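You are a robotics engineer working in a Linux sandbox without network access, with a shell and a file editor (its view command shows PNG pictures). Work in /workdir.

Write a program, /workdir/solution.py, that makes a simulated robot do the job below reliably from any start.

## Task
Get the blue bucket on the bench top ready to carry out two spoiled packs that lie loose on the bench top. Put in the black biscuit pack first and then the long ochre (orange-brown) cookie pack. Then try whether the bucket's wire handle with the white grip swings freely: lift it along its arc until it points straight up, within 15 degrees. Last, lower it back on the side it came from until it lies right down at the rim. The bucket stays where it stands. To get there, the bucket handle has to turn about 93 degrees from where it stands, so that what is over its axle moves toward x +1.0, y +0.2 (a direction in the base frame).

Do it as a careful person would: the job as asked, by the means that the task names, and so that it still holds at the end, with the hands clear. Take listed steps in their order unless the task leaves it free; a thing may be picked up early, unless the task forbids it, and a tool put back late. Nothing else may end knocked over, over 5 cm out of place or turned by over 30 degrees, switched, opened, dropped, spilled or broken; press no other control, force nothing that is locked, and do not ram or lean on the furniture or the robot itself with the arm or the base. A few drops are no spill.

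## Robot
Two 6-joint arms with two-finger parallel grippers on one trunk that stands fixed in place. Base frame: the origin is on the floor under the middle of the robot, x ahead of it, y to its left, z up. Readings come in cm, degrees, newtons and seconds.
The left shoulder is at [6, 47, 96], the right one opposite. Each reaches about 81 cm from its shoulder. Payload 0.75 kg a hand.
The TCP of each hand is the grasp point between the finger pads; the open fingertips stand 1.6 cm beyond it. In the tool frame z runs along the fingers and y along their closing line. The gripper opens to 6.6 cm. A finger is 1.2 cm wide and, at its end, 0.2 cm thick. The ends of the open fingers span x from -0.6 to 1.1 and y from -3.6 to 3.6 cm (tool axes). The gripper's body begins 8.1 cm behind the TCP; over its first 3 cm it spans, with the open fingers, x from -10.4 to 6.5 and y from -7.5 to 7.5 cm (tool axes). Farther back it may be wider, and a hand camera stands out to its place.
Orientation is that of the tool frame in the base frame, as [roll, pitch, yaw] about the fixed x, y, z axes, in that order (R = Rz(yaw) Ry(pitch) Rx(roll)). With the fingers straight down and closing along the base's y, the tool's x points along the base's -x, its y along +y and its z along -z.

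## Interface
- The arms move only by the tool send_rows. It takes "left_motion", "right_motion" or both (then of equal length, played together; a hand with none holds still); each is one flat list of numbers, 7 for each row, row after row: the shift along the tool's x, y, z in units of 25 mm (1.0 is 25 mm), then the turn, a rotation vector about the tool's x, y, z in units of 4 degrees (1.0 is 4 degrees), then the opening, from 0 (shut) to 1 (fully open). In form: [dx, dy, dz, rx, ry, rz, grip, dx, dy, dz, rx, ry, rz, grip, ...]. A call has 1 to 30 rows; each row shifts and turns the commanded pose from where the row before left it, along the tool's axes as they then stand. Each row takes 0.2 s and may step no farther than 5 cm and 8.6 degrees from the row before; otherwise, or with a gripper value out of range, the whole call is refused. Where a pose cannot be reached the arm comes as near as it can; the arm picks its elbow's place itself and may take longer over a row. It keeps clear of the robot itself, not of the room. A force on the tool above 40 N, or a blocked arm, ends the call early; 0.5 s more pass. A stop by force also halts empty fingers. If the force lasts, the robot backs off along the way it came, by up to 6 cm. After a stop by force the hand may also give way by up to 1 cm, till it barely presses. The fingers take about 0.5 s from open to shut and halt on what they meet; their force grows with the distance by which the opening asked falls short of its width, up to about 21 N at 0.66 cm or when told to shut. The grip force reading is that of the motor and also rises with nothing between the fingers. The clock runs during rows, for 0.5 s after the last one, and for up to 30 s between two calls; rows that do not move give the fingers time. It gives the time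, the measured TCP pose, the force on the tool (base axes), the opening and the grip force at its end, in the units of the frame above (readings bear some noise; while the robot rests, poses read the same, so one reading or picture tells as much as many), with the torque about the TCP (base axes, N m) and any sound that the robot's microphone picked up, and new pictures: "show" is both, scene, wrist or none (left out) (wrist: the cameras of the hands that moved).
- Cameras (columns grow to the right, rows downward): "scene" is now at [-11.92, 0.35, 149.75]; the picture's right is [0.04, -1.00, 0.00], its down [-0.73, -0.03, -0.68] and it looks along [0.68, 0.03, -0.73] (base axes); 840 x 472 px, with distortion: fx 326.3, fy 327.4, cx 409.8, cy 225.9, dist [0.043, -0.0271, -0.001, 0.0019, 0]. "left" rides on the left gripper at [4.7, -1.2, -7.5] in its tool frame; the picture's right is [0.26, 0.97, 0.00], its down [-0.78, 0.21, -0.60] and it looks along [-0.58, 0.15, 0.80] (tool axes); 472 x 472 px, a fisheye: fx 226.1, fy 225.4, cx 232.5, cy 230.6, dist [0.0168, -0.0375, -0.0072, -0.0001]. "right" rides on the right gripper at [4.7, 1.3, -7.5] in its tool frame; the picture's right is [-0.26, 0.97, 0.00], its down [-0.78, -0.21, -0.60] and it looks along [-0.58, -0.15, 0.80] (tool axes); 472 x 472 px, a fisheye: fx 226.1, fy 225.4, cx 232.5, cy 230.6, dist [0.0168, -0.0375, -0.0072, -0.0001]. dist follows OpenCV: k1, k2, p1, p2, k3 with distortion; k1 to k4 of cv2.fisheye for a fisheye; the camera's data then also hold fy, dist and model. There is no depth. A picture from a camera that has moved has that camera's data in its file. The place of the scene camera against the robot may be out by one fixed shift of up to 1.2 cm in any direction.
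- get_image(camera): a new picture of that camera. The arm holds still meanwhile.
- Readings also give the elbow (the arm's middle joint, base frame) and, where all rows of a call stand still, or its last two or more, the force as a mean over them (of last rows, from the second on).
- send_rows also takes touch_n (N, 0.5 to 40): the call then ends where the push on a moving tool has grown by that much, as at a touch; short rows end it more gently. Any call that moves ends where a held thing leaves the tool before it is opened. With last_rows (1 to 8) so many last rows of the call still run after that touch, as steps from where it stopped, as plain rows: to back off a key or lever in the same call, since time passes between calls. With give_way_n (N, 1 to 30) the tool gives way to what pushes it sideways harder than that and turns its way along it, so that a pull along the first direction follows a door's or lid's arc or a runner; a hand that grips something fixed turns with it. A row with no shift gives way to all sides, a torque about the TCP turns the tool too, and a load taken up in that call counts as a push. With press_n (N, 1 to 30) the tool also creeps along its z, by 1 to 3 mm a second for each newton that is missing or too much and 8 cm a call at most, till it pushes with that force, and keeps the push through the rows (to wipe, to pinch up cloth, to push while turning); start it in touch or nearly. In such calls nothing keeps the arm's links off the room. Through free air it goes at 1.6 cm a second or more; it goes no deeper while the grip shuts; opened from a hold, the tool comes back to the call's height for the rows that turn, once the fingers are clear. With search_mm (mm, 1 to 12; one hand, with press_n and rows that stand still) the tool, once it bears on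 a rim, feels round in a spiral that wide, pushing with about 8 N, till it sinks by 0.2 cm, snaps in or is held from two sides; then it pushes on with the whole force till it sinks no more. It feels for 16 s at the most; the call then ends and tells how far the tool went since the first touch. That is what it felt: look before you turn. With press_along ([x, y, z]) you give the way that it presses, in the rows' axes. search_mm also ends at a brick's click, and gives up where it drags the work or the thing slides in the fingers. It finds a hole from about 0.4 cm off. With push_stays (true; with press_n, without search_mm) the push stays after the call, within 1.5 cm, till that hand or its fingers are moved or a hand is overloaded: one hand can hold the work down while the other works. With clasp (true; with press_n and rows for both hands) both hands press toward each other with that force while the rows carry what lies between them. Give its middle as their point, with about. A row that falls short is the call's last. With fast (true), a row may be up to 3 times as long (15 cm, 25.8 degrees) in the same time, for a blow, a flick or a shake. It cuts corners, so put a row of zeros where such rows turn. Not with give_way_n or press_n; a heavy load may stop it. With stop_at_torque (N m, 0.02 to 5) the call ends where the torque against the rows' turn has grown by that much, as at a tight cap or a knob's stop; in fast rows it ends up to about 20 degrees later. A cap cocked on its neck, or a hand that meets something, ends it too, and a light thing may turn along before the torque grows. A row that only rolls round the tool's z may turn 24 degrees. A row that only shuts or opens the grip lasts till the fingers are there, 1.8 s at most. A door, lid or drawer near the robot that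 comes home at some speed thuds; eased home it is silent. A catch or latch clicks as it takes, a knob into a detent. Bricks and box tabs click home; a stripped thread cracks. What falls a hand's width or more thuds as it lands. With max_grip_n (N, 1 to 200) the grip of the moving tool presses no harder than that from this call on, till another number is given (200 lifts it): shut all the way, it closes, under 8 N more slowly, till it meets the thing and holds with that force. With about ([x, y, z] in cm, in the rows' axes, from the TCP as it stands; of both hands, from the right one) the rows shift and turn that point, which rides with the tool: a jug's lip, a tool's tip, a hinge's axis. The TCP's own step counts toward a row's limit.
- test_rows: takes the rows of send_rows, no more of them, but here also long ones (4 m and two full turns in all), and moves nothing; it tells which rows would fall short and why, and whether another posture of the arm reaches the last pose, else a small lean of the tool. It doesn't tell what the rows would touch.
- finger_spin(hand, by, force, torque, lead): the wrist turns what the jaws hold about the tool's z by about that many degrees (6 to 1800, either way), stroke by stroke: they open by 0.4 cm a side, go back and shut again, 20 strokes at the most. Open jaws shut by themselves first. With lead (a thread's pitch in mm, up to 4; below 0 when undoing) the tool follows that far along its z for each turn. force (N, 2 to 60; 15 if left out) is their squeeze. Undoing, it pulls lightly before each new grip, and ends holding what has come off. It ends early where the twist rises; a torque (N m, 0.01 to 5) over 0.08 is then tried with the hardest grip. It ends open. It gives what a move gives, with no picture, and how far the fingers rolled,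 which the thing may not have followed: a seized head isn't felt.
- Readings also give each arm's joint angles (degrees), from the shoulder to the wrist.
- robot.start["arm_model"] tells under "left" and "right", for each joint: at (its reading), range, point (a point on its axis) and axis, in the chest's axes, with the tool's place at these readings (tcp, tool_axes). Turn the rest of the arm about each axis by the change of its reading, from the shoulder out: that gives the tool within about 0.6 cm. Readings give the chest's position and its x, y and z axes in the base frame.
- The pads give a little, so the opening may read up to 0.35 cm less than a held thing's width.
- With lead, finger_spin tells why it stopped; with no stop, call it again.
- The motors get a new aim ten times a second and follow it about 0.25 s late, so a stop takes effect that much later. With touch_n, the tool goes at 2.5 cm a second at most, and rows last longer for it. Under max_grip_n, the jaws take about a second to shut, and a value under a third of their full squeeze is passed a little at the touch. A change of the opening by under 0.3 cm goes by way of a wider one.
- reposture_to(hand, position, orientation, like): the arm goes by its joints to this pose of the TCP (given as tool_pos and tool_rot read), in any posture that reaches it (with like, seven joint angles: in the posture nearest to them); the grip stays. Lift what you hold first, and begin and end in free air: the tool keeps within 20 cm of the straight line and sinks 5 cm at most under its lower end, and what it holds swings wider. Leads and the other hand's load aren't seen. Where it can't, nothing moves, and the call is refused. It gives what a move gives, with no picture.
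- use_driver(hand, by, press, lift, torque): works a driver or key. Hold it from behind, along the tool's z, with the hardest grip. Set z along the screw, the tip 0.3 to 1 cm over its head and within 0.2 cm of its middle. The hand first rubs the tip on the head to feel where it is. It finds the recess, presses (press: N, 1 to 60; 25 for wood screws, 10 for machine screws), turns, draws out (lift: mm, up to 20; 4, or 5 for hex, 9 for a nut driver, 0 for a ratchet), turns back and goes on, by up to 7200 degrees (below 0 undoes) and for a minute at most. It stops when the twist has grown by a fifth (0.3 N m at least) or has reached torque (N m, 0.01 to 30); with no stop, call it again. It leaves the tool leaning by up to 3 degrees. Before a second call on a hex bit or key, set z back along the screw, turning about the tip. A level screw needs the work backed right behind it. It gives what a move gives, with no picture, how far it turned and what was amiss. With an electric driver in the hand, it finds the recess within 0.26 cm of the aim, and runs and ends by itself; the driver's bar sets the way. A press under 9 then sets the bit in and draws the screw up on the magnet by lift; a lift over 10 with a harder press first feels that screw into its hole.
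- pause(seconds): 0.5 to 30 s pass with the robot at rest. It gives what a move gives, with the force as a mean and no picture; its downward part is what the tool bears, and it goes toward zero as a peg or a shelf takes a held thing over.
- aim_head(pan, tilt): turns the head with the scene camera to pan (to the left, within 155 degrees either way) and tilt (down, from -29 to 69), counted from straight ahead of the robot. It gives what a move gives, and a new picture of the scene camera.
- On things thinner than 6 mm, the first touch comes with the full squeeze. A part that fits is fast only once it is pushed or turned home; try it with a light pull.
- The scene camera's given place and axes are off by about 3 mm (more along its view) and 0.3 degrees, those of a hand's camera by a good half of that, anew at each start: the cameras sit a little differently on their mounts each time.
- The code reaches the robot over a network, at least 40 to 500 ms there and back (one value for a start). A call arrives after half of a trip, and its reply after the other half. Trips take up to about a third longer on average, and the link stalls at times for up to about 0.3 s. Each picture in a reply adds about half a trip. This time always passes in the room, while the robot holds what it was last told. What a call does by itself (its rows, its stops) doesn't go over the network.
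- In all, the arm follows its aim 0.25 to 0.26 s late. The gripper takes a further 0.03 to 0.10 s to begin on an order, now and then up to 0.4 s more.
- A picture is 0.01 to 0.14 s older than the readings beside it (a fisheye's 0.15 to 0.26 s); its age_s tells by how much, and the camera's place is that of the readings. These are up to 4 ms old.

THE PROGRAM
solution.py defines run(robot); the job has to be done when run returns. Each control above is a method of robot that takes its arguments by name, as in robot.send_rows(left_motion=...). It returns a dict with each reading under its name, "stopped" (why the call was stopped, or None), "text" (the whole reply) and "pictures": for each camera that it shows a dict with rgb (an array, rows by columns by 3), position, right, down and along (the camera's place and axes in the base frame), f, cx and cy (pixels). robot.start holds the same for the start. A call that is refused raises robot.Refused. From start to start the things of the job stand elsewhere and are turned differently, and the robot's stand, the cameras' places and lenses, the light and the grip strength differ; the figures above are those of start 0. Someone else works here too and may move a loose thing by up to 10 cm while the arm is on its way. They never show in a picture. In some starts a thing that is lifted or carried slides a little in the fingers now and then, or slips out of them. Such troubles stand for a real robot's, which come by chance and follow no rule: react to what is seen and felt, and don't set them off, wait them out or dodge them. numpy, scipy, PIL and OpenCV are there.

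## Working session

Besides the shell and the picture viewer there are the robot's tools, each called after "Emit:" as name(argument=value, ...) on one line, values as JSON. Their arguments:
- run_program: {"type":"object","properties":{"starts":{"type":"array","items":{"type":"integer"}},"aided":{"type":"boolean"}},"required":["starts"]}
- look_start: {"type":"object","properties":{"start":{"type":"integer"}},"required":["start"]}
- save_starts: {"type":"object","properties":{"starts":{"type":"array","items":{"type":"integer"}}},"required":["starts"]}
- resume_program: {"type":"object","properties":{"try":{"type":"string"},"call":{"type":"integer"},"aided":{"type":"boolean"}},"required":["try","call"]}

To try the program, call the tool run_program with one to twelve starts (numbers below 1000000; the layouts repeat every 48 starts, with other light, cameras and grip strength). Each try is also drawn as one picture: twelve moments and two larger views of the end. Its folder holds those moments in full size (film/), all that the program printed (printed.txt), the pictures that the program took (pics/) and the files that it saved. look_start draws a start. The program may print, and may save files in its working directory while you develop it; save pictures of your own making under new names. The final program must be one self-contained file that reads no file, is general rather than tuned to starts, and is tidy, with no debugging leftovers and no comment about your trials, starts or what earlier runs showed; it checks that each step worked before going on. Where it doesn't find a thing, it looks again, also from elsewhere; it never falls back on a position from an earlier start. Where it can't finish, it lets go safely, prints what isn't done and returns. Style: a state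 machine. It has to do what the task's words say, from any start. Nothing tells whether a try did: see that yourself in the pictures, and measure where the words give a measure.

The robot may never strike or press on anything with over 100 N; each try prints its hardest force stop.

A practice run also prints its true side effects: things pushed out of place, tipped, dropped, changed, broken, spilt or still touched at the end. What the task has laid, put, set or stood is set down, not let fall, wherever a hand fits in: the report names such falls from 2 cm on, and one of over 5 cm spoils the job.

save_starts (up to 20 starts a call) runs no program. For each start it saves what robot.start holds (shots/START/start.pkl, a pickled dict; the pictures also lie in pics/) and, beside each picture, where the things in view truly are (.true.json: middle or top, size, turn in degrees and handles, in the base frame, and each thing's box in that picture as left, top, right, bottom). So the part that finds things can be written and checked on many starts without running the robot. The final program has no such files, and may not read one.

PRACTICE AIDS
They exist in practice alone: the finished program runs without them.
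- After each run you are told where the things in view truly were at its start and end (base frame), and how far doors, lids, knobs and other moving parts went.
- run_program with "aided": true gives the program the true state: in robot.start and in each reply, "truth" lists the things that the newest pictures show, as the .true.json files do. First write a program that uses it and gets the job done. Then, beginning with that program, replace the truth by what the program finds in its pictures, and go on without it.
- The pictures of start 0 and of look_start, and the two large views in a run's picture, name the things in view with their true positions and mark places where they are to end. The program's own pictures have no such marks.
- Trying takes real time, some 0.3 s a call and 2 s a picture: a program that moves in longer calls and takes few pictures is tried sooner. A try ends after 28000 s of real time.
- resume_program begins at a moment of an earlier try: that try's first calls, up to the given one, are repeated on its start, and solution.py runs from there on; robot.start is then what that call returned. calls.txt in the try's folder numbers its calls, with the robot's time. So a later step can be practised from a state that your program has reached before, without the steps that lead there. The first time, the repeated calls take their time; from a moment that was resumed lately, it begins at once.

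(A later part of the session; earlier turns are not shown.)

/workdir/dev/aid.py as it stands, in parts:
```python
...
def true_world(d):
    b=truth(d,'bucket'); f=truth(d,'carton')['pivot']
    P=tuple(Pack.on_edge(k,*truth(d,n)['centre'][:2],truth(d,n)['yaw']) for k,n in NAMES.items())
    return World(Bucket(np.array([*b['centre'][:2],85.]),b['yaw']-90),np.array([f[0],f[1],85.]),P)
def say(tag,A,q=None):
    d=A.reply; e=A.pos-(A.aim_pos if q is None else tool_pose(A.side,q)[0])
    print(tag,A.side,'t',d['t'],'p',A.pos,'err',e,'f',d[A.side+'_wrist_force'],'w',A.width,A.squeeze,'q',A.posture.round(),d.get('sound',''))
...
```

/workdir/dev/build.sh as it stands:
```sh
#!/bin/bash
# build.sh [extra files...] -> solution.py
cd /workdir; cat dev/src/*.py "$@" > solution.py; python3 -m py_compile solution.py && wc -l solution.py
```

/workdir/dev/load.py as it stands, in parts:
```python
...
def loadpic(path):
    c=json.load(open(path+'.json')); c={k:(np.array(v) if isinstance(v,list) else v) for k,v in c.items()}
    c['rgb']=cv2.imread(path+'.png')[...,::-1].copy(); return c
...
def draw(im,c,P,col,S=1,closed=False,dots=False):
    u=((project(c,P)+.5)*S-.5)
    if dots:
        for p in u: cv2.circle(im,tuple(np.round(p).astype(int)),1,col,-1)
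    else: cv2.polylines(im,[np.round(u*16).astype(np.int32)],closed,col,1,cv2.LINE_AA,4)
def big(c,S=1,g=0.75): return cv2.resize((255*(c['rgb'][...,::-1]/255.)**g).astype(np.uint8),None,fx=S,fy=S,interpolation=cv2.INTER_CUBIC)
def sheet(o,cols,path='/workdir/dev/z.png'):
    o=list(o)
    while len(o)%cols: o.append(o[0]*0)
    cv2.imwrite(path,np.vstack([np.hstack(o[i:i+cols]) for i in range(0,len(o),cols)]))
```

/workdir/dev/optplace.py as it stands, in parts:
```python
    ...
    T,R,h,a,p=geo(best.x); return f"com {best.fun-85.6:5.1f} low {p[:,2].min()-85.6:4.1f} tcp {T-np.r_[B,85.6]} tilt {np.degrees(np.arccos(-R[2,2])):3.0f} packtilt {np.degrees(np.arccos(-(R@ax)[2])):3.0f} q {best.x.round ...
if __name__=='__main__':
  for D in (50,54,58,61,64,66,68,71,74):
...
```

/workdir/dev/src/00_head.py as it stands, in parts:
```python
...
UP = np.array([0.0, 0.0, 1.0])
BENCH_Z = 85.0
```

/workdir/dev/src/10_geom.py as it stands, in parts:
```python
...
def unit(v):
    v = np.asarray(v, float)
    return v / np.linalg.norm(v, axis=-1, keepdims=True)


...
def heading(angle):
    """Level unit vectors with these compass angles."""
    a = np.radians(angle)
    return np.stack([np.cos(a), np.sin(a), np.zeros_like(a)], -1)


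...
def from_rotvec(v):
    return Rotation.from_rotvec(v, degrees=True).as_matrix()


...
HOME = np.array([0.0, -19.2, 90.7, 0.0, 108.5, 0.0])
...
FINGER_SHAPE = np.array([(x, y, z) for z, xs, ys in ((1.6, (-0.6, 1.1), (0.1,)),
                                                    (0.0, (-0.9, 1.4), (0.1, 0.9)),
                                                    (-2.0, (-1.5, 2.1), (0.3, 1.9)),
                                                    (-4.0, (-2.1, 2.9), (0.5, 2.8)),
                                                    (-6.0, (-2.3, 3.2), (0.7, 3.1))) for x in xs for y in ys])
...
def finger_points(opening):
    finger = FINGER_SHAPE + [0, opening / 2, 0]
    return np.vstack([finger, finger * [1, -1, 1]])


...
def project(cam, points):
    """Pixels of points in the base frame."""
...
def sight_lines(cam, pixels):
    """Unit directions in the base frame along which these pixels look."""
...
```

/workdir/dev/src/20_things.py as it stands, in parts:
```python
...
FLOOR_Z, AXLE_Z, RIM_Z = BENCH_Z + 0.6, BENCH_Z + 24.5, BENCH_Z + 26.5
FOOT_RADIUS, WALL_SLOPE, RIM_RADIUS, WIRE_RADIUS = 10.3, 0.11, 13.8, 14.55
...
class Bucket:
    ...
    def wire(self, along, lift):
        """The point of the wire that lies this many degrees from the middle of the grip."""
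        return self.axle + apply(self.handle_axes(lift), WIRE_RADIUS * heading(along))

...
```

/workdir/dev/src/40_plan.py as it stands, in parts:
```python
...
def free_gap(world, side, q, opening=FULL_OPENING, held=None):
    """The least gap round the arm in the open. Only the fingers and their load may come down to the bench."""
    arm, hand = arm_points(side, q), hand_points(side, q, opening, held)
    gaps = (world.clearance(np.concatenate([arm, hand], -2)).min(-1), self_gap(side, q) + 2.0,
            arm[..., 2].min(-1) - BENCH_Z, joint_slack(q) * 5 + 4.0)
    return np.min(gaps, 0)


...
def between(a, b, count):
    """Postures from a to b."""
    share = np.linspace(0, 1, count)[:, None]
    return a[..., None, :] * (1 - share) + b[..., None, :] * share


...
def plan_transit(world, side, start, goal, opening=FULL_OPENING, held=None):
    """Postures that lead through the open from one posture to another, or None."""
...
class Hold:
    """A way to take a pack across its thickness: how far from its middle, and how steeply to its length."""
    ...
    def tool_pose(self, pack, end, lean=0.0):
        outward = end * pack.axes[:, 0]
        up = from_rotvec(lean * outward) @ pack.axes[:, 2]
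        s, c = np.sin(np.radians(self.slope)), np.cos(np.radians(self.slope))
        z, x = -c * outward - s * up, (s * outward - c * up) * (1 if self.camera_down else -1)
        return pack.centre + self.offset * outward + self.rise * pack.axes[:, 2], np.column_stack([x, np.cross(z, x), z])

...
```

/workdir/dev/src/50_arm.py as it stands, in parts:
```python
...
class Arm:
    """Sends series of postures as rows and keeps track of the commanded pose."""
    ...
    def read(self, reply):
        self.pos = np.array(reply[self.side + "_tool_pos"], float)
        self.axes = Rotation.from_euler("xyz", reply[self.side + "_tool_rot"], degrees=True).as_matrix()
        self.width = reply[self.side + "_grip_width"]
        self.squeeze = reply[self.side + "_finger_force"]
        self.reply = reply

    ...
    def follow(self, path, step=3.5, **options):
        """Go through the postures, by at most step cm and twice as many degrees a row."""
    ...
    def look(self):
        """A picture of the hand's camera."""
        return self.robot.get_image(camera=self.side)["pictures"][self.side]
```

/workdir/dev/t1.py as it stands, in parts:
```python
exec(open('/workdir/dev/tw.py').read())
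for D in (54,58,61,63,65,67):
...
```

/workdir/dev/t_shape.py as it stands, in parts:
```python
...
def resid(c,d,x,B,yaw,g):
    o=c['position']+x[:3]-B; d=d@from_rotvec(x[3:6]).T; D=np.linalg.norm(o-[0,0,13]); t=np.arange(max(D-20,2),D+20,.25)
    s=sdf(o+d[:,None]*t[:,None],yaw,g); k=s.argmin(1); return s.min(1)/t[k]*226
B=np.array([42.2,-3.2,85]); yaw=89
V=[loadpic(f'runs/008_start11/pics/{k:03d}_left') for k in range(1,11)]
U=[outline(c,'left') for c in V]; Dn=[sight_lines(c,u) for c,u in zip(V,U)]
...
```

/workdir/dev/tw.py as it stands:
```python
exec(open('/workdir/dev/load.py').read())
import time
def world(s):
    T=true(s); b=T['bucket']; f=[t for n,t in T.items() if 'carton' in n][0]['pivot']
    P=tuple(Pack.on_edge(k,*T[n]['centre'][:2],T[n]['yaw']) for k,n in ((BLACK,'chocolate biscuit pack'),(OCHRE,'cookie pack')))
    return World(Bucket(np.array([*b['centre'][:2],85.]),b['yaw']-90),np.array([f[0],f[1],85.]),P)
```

View /workdir/dev/z.png

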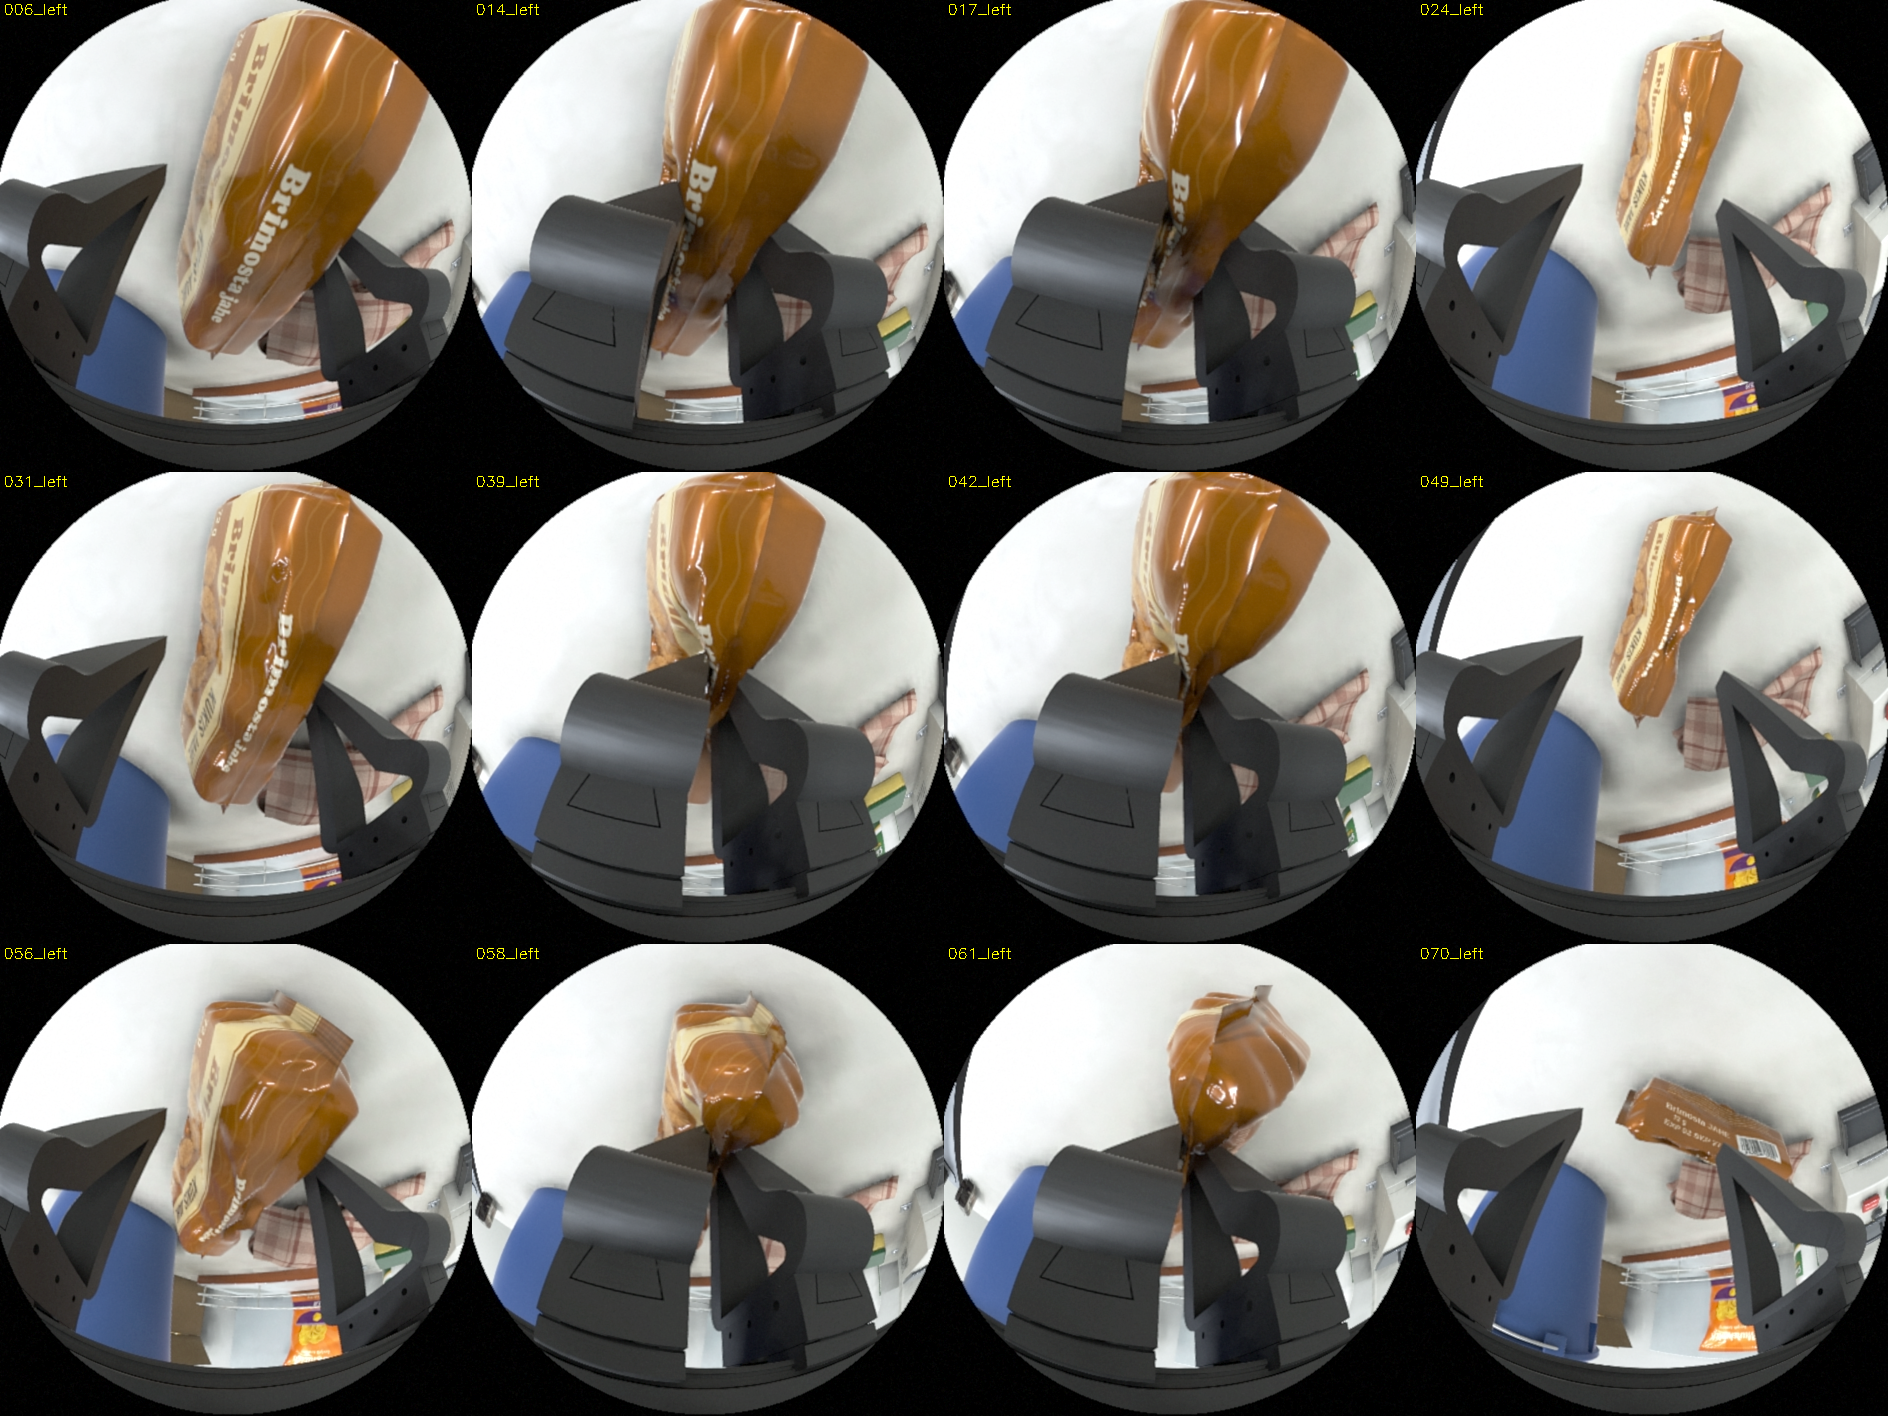

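```bash
cd /workdir
cat > dev/src/30_see.py <<'E'


# ---------------------------------------------------------------- seeing

HAND_CAMERA = {"left": (np.array([4.7, -1.2, -7.5]), 1), "right": (np.array([4.7, 1.3, -7.5]), -1)}


@dataclass(frozen=True, eq=False)
class View:
    """A picture, its white-balanced colours, the pixels that show no scene, and the point its errors turn about."""
    cam: dict
    colour: np.ndarray
    hidden: np.ndarray
    pivot: np.ndarray
    slack: tuple

    @classmethod
    def of(cls, cam, hidden, pivot, slack):
        rgb = cv2.GaussianBlur(cam["rgb"].astype(np.float32), (0, 0), 0.8)
        level = rgb.mean(-1)
        pale = (np.ptp(rgb, axis=-1) < 0.3 * level) & (level > 70) & (rgb.max(-1) < 245) & ~hidden
        white = np.median(rgb[pale] / level[pale][:, None], 0) if pale.sum() > 3000 else 1.0
        return cls(cam, rgb / np.float32(white), hidden, pivot, slack)

    @classmethod
    def of_scene(cls, cam):
        hidden = np.ones(cam["rgb"].shape[:2], bool)
        hidden[2:-2, 2:-2] = False
        return cls.of(cam, hidden, cam["position"], (0.1, 0.1))

    @classmethod
    def of_hand(cls, cam, pos, axes, opening):
        rows, columns = np.indices(cam["rgb"].shape[:2])
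        hidden = (np.hypot(rows - cam["cy"], columns - cam["cx"]) > 222).astype(np.uint8)
        finger = finger_points(opening)[:len(FINGER_SHAPE)]
        edges = between(finger[:, None], finger[None], 7).reshape(-1, 3)
        for part in (edges, edges * [1, -1, 1]):
            for depth in np.arange(-6.0, 1.0):
                piece = part[(part[:, 2] >= depth - 0.1) & (part[:, 2] <= depth + 1.7)]
                cv2.fillConvexPoly(hidden, cv2.convexHull(project(cam, pos + piece @ axes.T).astype(np.int32)), 1)
        hidden[sight_lines(cam, np.dstack([columns, rows])) @ axes[:, 2] < 0.08] = 1
        return cls.of(cam, cv2.dilate(hidden, disc(5)) > 0, pos, (0.7, 3.0))

    def corrected(self, error):
        """The camera after a shift and a turn about the pivot."""
        rotation = from_rotvec(error[3:])
        turned = {key: rotation @ self.cam[key] for key in ("right", "down", "along")}
        return dict(self.cam, position=self.pivot + error[:3] + rotation @ (self.cam["position"] - self.pivot), **turned)


def disc(radius):
    return cv2.getStructuringElement(cv2.MORPH_ELLIPSE, (2 * radius + 1, 2 * radius + 1))


def sample(image, pixels):
    coordinates = [pixels[..., 1], pixels[..., 0]]
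    if image.ndim == 2:
        return map_coordinates(image, coordinates, order=1, mode="nearest")
    return np.stack([map_coordinates(image[..., k], coordinates, order=1, mode="nearest") for k in range(3)], -1)


def blueness(colour):
    return (colour[..., 2] - colour[..., 0]) / (colour[..., 2] + colour[..., 0] + 25)


def tangent_planes(view, mask, count=120):
    """Normals of planes through the camera that touch a blob from outside, where nothing hides its edge."""
    contours = cv2.findContours(mask.astype(np.uint8), cv2.RETR_EXTERNAL, cv2.CHAIN_APPROX_NONE)[0]
    pixels = np.vstack([c[:, 0] for c in contours]).astype(float)
    outward = np.vstack([np.roll(c[:, 0], -3, 0) - np.roll(c[:, 0], 3, 0) for c in contours])[:, ::-1] * [-1, 1]
    outward = outward / (np.linalg.norm(outward, axis=1, keepdims=True) + 1e-9)
    across = sample(view.colour, pixels[:, None] + outward[:, None] * np.arange(-3, 3.1, 0.5)[:, None])
    inner, outer = across[:, :1], across[:, -1:]
    share = ((across - outer) * (inner - outer)).sum(-1) / (((inner - outer) ** 2).sum(-1) + 1e-3)
    edge = pixels + outward * np.clip(0.5 * np.clip(share, 0, 1).sum(1) - 3.25, -2, 2)[:, None]
    masked = sample(view.hidden.astype(np.float32), pixels + 2.5 * outward) > 0
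    rays = sight_lines(view.cam, edge)
    middle = unit(rays.mean(0))
    first = unit(np.cross(middle, view.cam["right"]))
    ways = heading(np.arange(count) * 360 / count)[:, :2] @ np.array([first, np.cross(middle, first)])
    spread = (rays / np.maximum(rays @ middle, 0.1)[:, None]) @ ways.T
    return unit(ways - spread.max(0)[:, None] * middle)[~masked[spread.argmax(0)]]


def overhang(view, planes, points, error):
    """By how many pixels a shape stands out beyond the tangent planes, given the camera's error."""
    rays = unit(points - view.corrected(error)["position"]) @ from_rotvec(error[3:])
    return (rays @ planes.T).max(0) * view.cam["f"]


def bucket_outline(bucket):
    """Points on the foot and on the rim with its spout."""
    around = np.arange(0, 360, 3.0)
    out = heading(bucket.yaw + around)
    rim = (RIM_RADIUS - 0.43 + 0.93 * np.exp(-((around - 180) / 15.5) ** 2))[:, None] * out + (RIM_Z - BENCH_Z) * UP
    bead = [(0.45, -1.05), (0.45, -0.5), (0.39, -0.25), (0.22, -0.06), (0.0, 0.0), (-0.25, -0.08)]
    return bucket.foot + np.vstack([FOOT_RADIUS * out + 0.2 * UP] + [rim + r * out + z * UP for r, z in bead])


def bucket_mask(view, bucket):
    """The blue pixels that belong to the bucket, which is to stand about there."""
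    colour = view.colour
    blue = (blueness(colour) > 0.11) & (colour[..., 2] > 1.1 * colour[..., 1]) & ~view.hidden
    blue = cv2.morphologyEx(blue.astype(np.uint8), cv2.MORPH_OPEN, disc(1))
    _, labels = cv2.connectedComponents(cv2.dilate(blue, disc(3)))
    hits = np.round(project(view.cam, bucket.foot + BUCKET_BODY)).astype(int)
    hits = hits[(hits >= 0).all(1) & (hits < blue.shape[::-1]).all(1)]
    votes = np.bincount(labels[hits[:, 1], hits[:, 0]], minlength=labels.max() + 1)
    return (blue > 0) & (votes > 0.02 * len(BUCKET_BODY))[labels]


BUCKET_BODY = np.vstack([heading(np.arange(0, 360, 15.0)) * r + z * UP for r in (4, 8, 10) for z in (3, 10, 17, 24)])
E
cat > dev/t2.py <<'E'
exec(open('/workdir/dev/tw.py').read())
def tool_of(c,side):
    p,m=HAND_CAMERA[side]; C=np.array([[.26*m,.97,0],[-.78,.21*m,-.6],[-.58,.15*m,.8]])
    U,_,Vt=np.linalg.svd(np.array([c['right'],c['down'],c['along']]).T@C); R=U@Vt
    return c['position']-R@p,R
def hview(path,opening=6.6):
    c=loadpic(path); side=path.split('_')[-1]; return View.of_hand(c,*tool_of(c,side),opening)
def fit_err(v,b):
    pl=tangent_planes(v,bucket_mask(v,b)); P=bucket_outline(b); x=np.zeros(6); w=1/np.repeat(v.slack,3)
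    for sc in (8,2,.7):
        def res(x):
            r=overhang(v,pl,P,x)/sc; return np.r_[np.sign(r)*np.sqrt(np.log1p(r*r))*.5,x*w]
        x=least_squares(res,x,x_scale=1/w,max_nfev=20).x
    return x,overhang(v,pl,P,x)
def show(v,b,x,S=1.25):
    im=big(v.cam,S); m=cv2.resize(bucket_mask(v,b).astype(np.uint8),im.shape[1::-1],interpolation=0); h=cv2.resize(v.hidden.astype(np.uint8),im.shape[1::-1],interpolation=0)
    cv2.drawContours(im,cv2.findContours(m,1,1)[0],-1,(0,255,0),1); cv2.drawContours(im,cv2.findContours(h,1,1)[0],-1,(0,128,255),1)
    c=v.corrected(x); P=bucket_outline(b).reshape(-1,120,3)
    for k in (0,3): draw(im,c,P[k],(0,0,255),S,True)
    draw(im,c,b.wire(np.arange(-90,91,3.),np.array(-3.)),(255,0,255),S)
    return im
if __name__=='__main__' and len(sys.argv)>1 and sys.argv[1]=='go':
    b=world(11).bucket; o=[]
    for k in range(1,11):
        v=hview(f'runs/008_start11/pics/{k:03d}_left'); t=time.time(); x,r=fit_err(v,b); print(k,x,len(r),np.median(abs(r)).round(2),(abs(r)<1).mean().round(2),round(time.time()-t,2))
        o.append(show(v,b,x))
    sheet([o[i] for i in (0,1,2,3,4,5,7,8,9)],3)
E
python3 dev/t2.py go
```

```text
1 [-0.63  0.46  0.18  0.6   1.74 -1.75] 81 0.3 0.81 0.11
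2 [-0.35  0.75  0.44 -0.02  2.66 -0.48] 104 0.81 0.54 0.1
3 [-0.35  0.42  0.35 -1.16  2.16 -1.25] 68 0.25 0.82 0.08
4 [-0.42 -0.17  1.59  3.62  4.52 -2.41] 53 1.36 0.45 0.13
5 [-0.11  0.36  2.04 -2.97 -2.97 -0.64] 84 0.3 0.85 0.09
6 [  0.8    2.63   3.49 -11.83  -2.18   4.57] 78 0.14 0.91 0.1
7 [ 0.85  2.42  1.82 -5.57 -2.16  4.26] 76 0.19 0.84 0.08
8 [ 0.65  0.8   1.57 -8.57 -2.46  3.98] 75 0.17 0.89 0.07
9 [ 1.36  0.07  2.07 -3.68 -0.14  6.51] 45 0.17 0.71 0.07
10 [ 0.81 -0.05  2.14 -2.75  1.33  2.84] 44 0.16 0.7 0.1
```

View /workdir/dev/z.png

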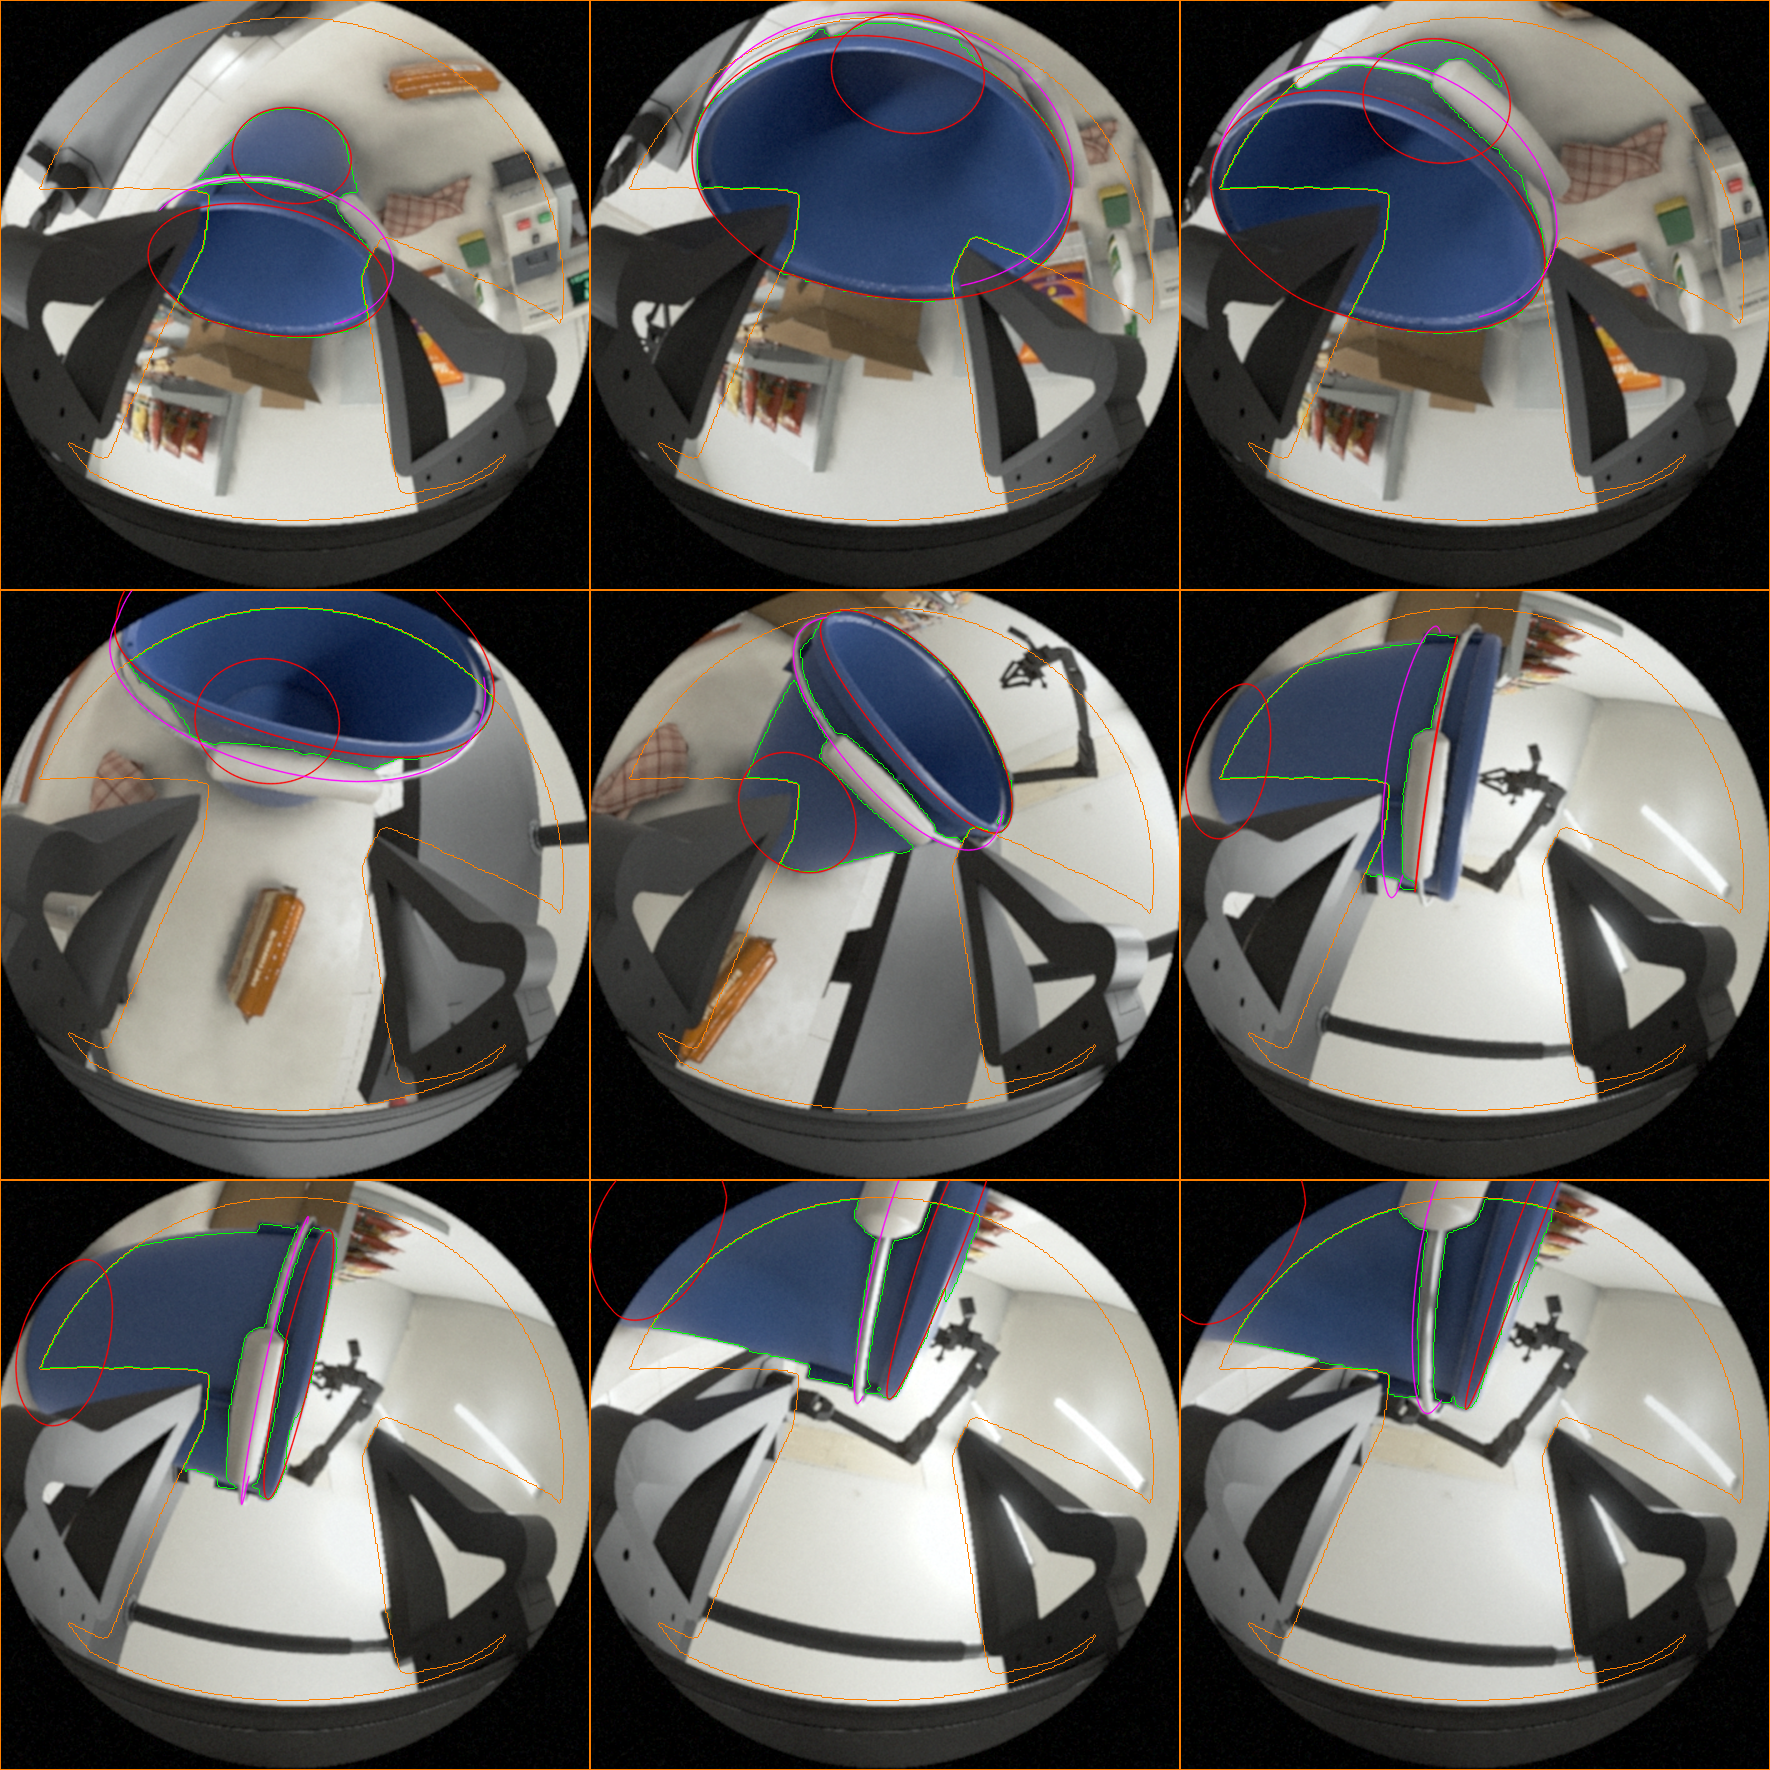

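```bash
cd /workdir && cat > dev/e7.py <<'E'
import pickle
def run(robot):
    W=true_world(robot.start); rng=np.random.default_rng(1); log=[]
    for side in ('left','right'):
        A=Arm(robot,side); n=0
        while n<12:
            q=rng.uniform([-75,-20,25,-120,20,-165],[75,50,130,120,115,165],(20000,6)); pos,ax=tool_pose(side,q)
            p,m=HAND_CAMERA[side]; cam=pos+ax@p; look=ax@unit([-.75,.15*m,.62]); v=W.bucket.foot+16*UP-cam; d=np.linalg.norm(v,axis=1)
            ok=((look*v).sum(1)/d>0.97)&(d<40)&(d>24)&(pos[:,2]<(112 if n%2 else 126))&(np.abs(q-A.aim).max(1)<(150 if n else 200))&(pos[:,2]>92)
            q=q[ok]
            if not len(q): continue
            q=q[free_gap(W,side,q)>4]
            if not len(q): continue
            path=plan_transit(W,side,A.aim,q[0])
            if path is None: continue
            A.follow(path); robot.pause(seconds=0.5); d=robot.pause(seconds=0.5); A.read(d); c=A.look(); n+=1
            log.append(dict(side=side,pos=A.pos,axes=A.axes,q=A.posture,cam=c,aim=q[0],prev=path[-2])); say(n,A)
        A.follow(plan_transit(W,side,A.aim,HOME))
    pickle.dump((log,W.bucket.foot,W.bucket.yaw),open('views.pkl','wb'))
E
dev/build.sh dev/aid.py dev/e7.py; python3 - <<'E'
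import cv2,numpy as np
a=cv2.imread('/workdir/runs/012_start20/pics/070_left.png')[320:440,60:200]
b=cv2.imread('/workdir/runs/008_start11/pics/009_left.png')[100:220,140:280]
c=cv2.imread('/workdir/runs/008_start11/pics/008_left.png')[0:120,160:300]
d=cv2.imread('/workdir/runs/008_start11/pics/002_left.png')[0:120,120:260]
f=lambda x:cv2.resize((255*(x/255.)**.55).astype(np.uint8),None,fx=5,fy=5,interpolation=cv2.INTER_CUBIC)
cv2.imwrite('/workdir/dev/z.png',np.vstack([np.hstack([f(a),f(b)]),np.hstack([f(c),f(d)])]))
E
```

```text
765 solution.py
```

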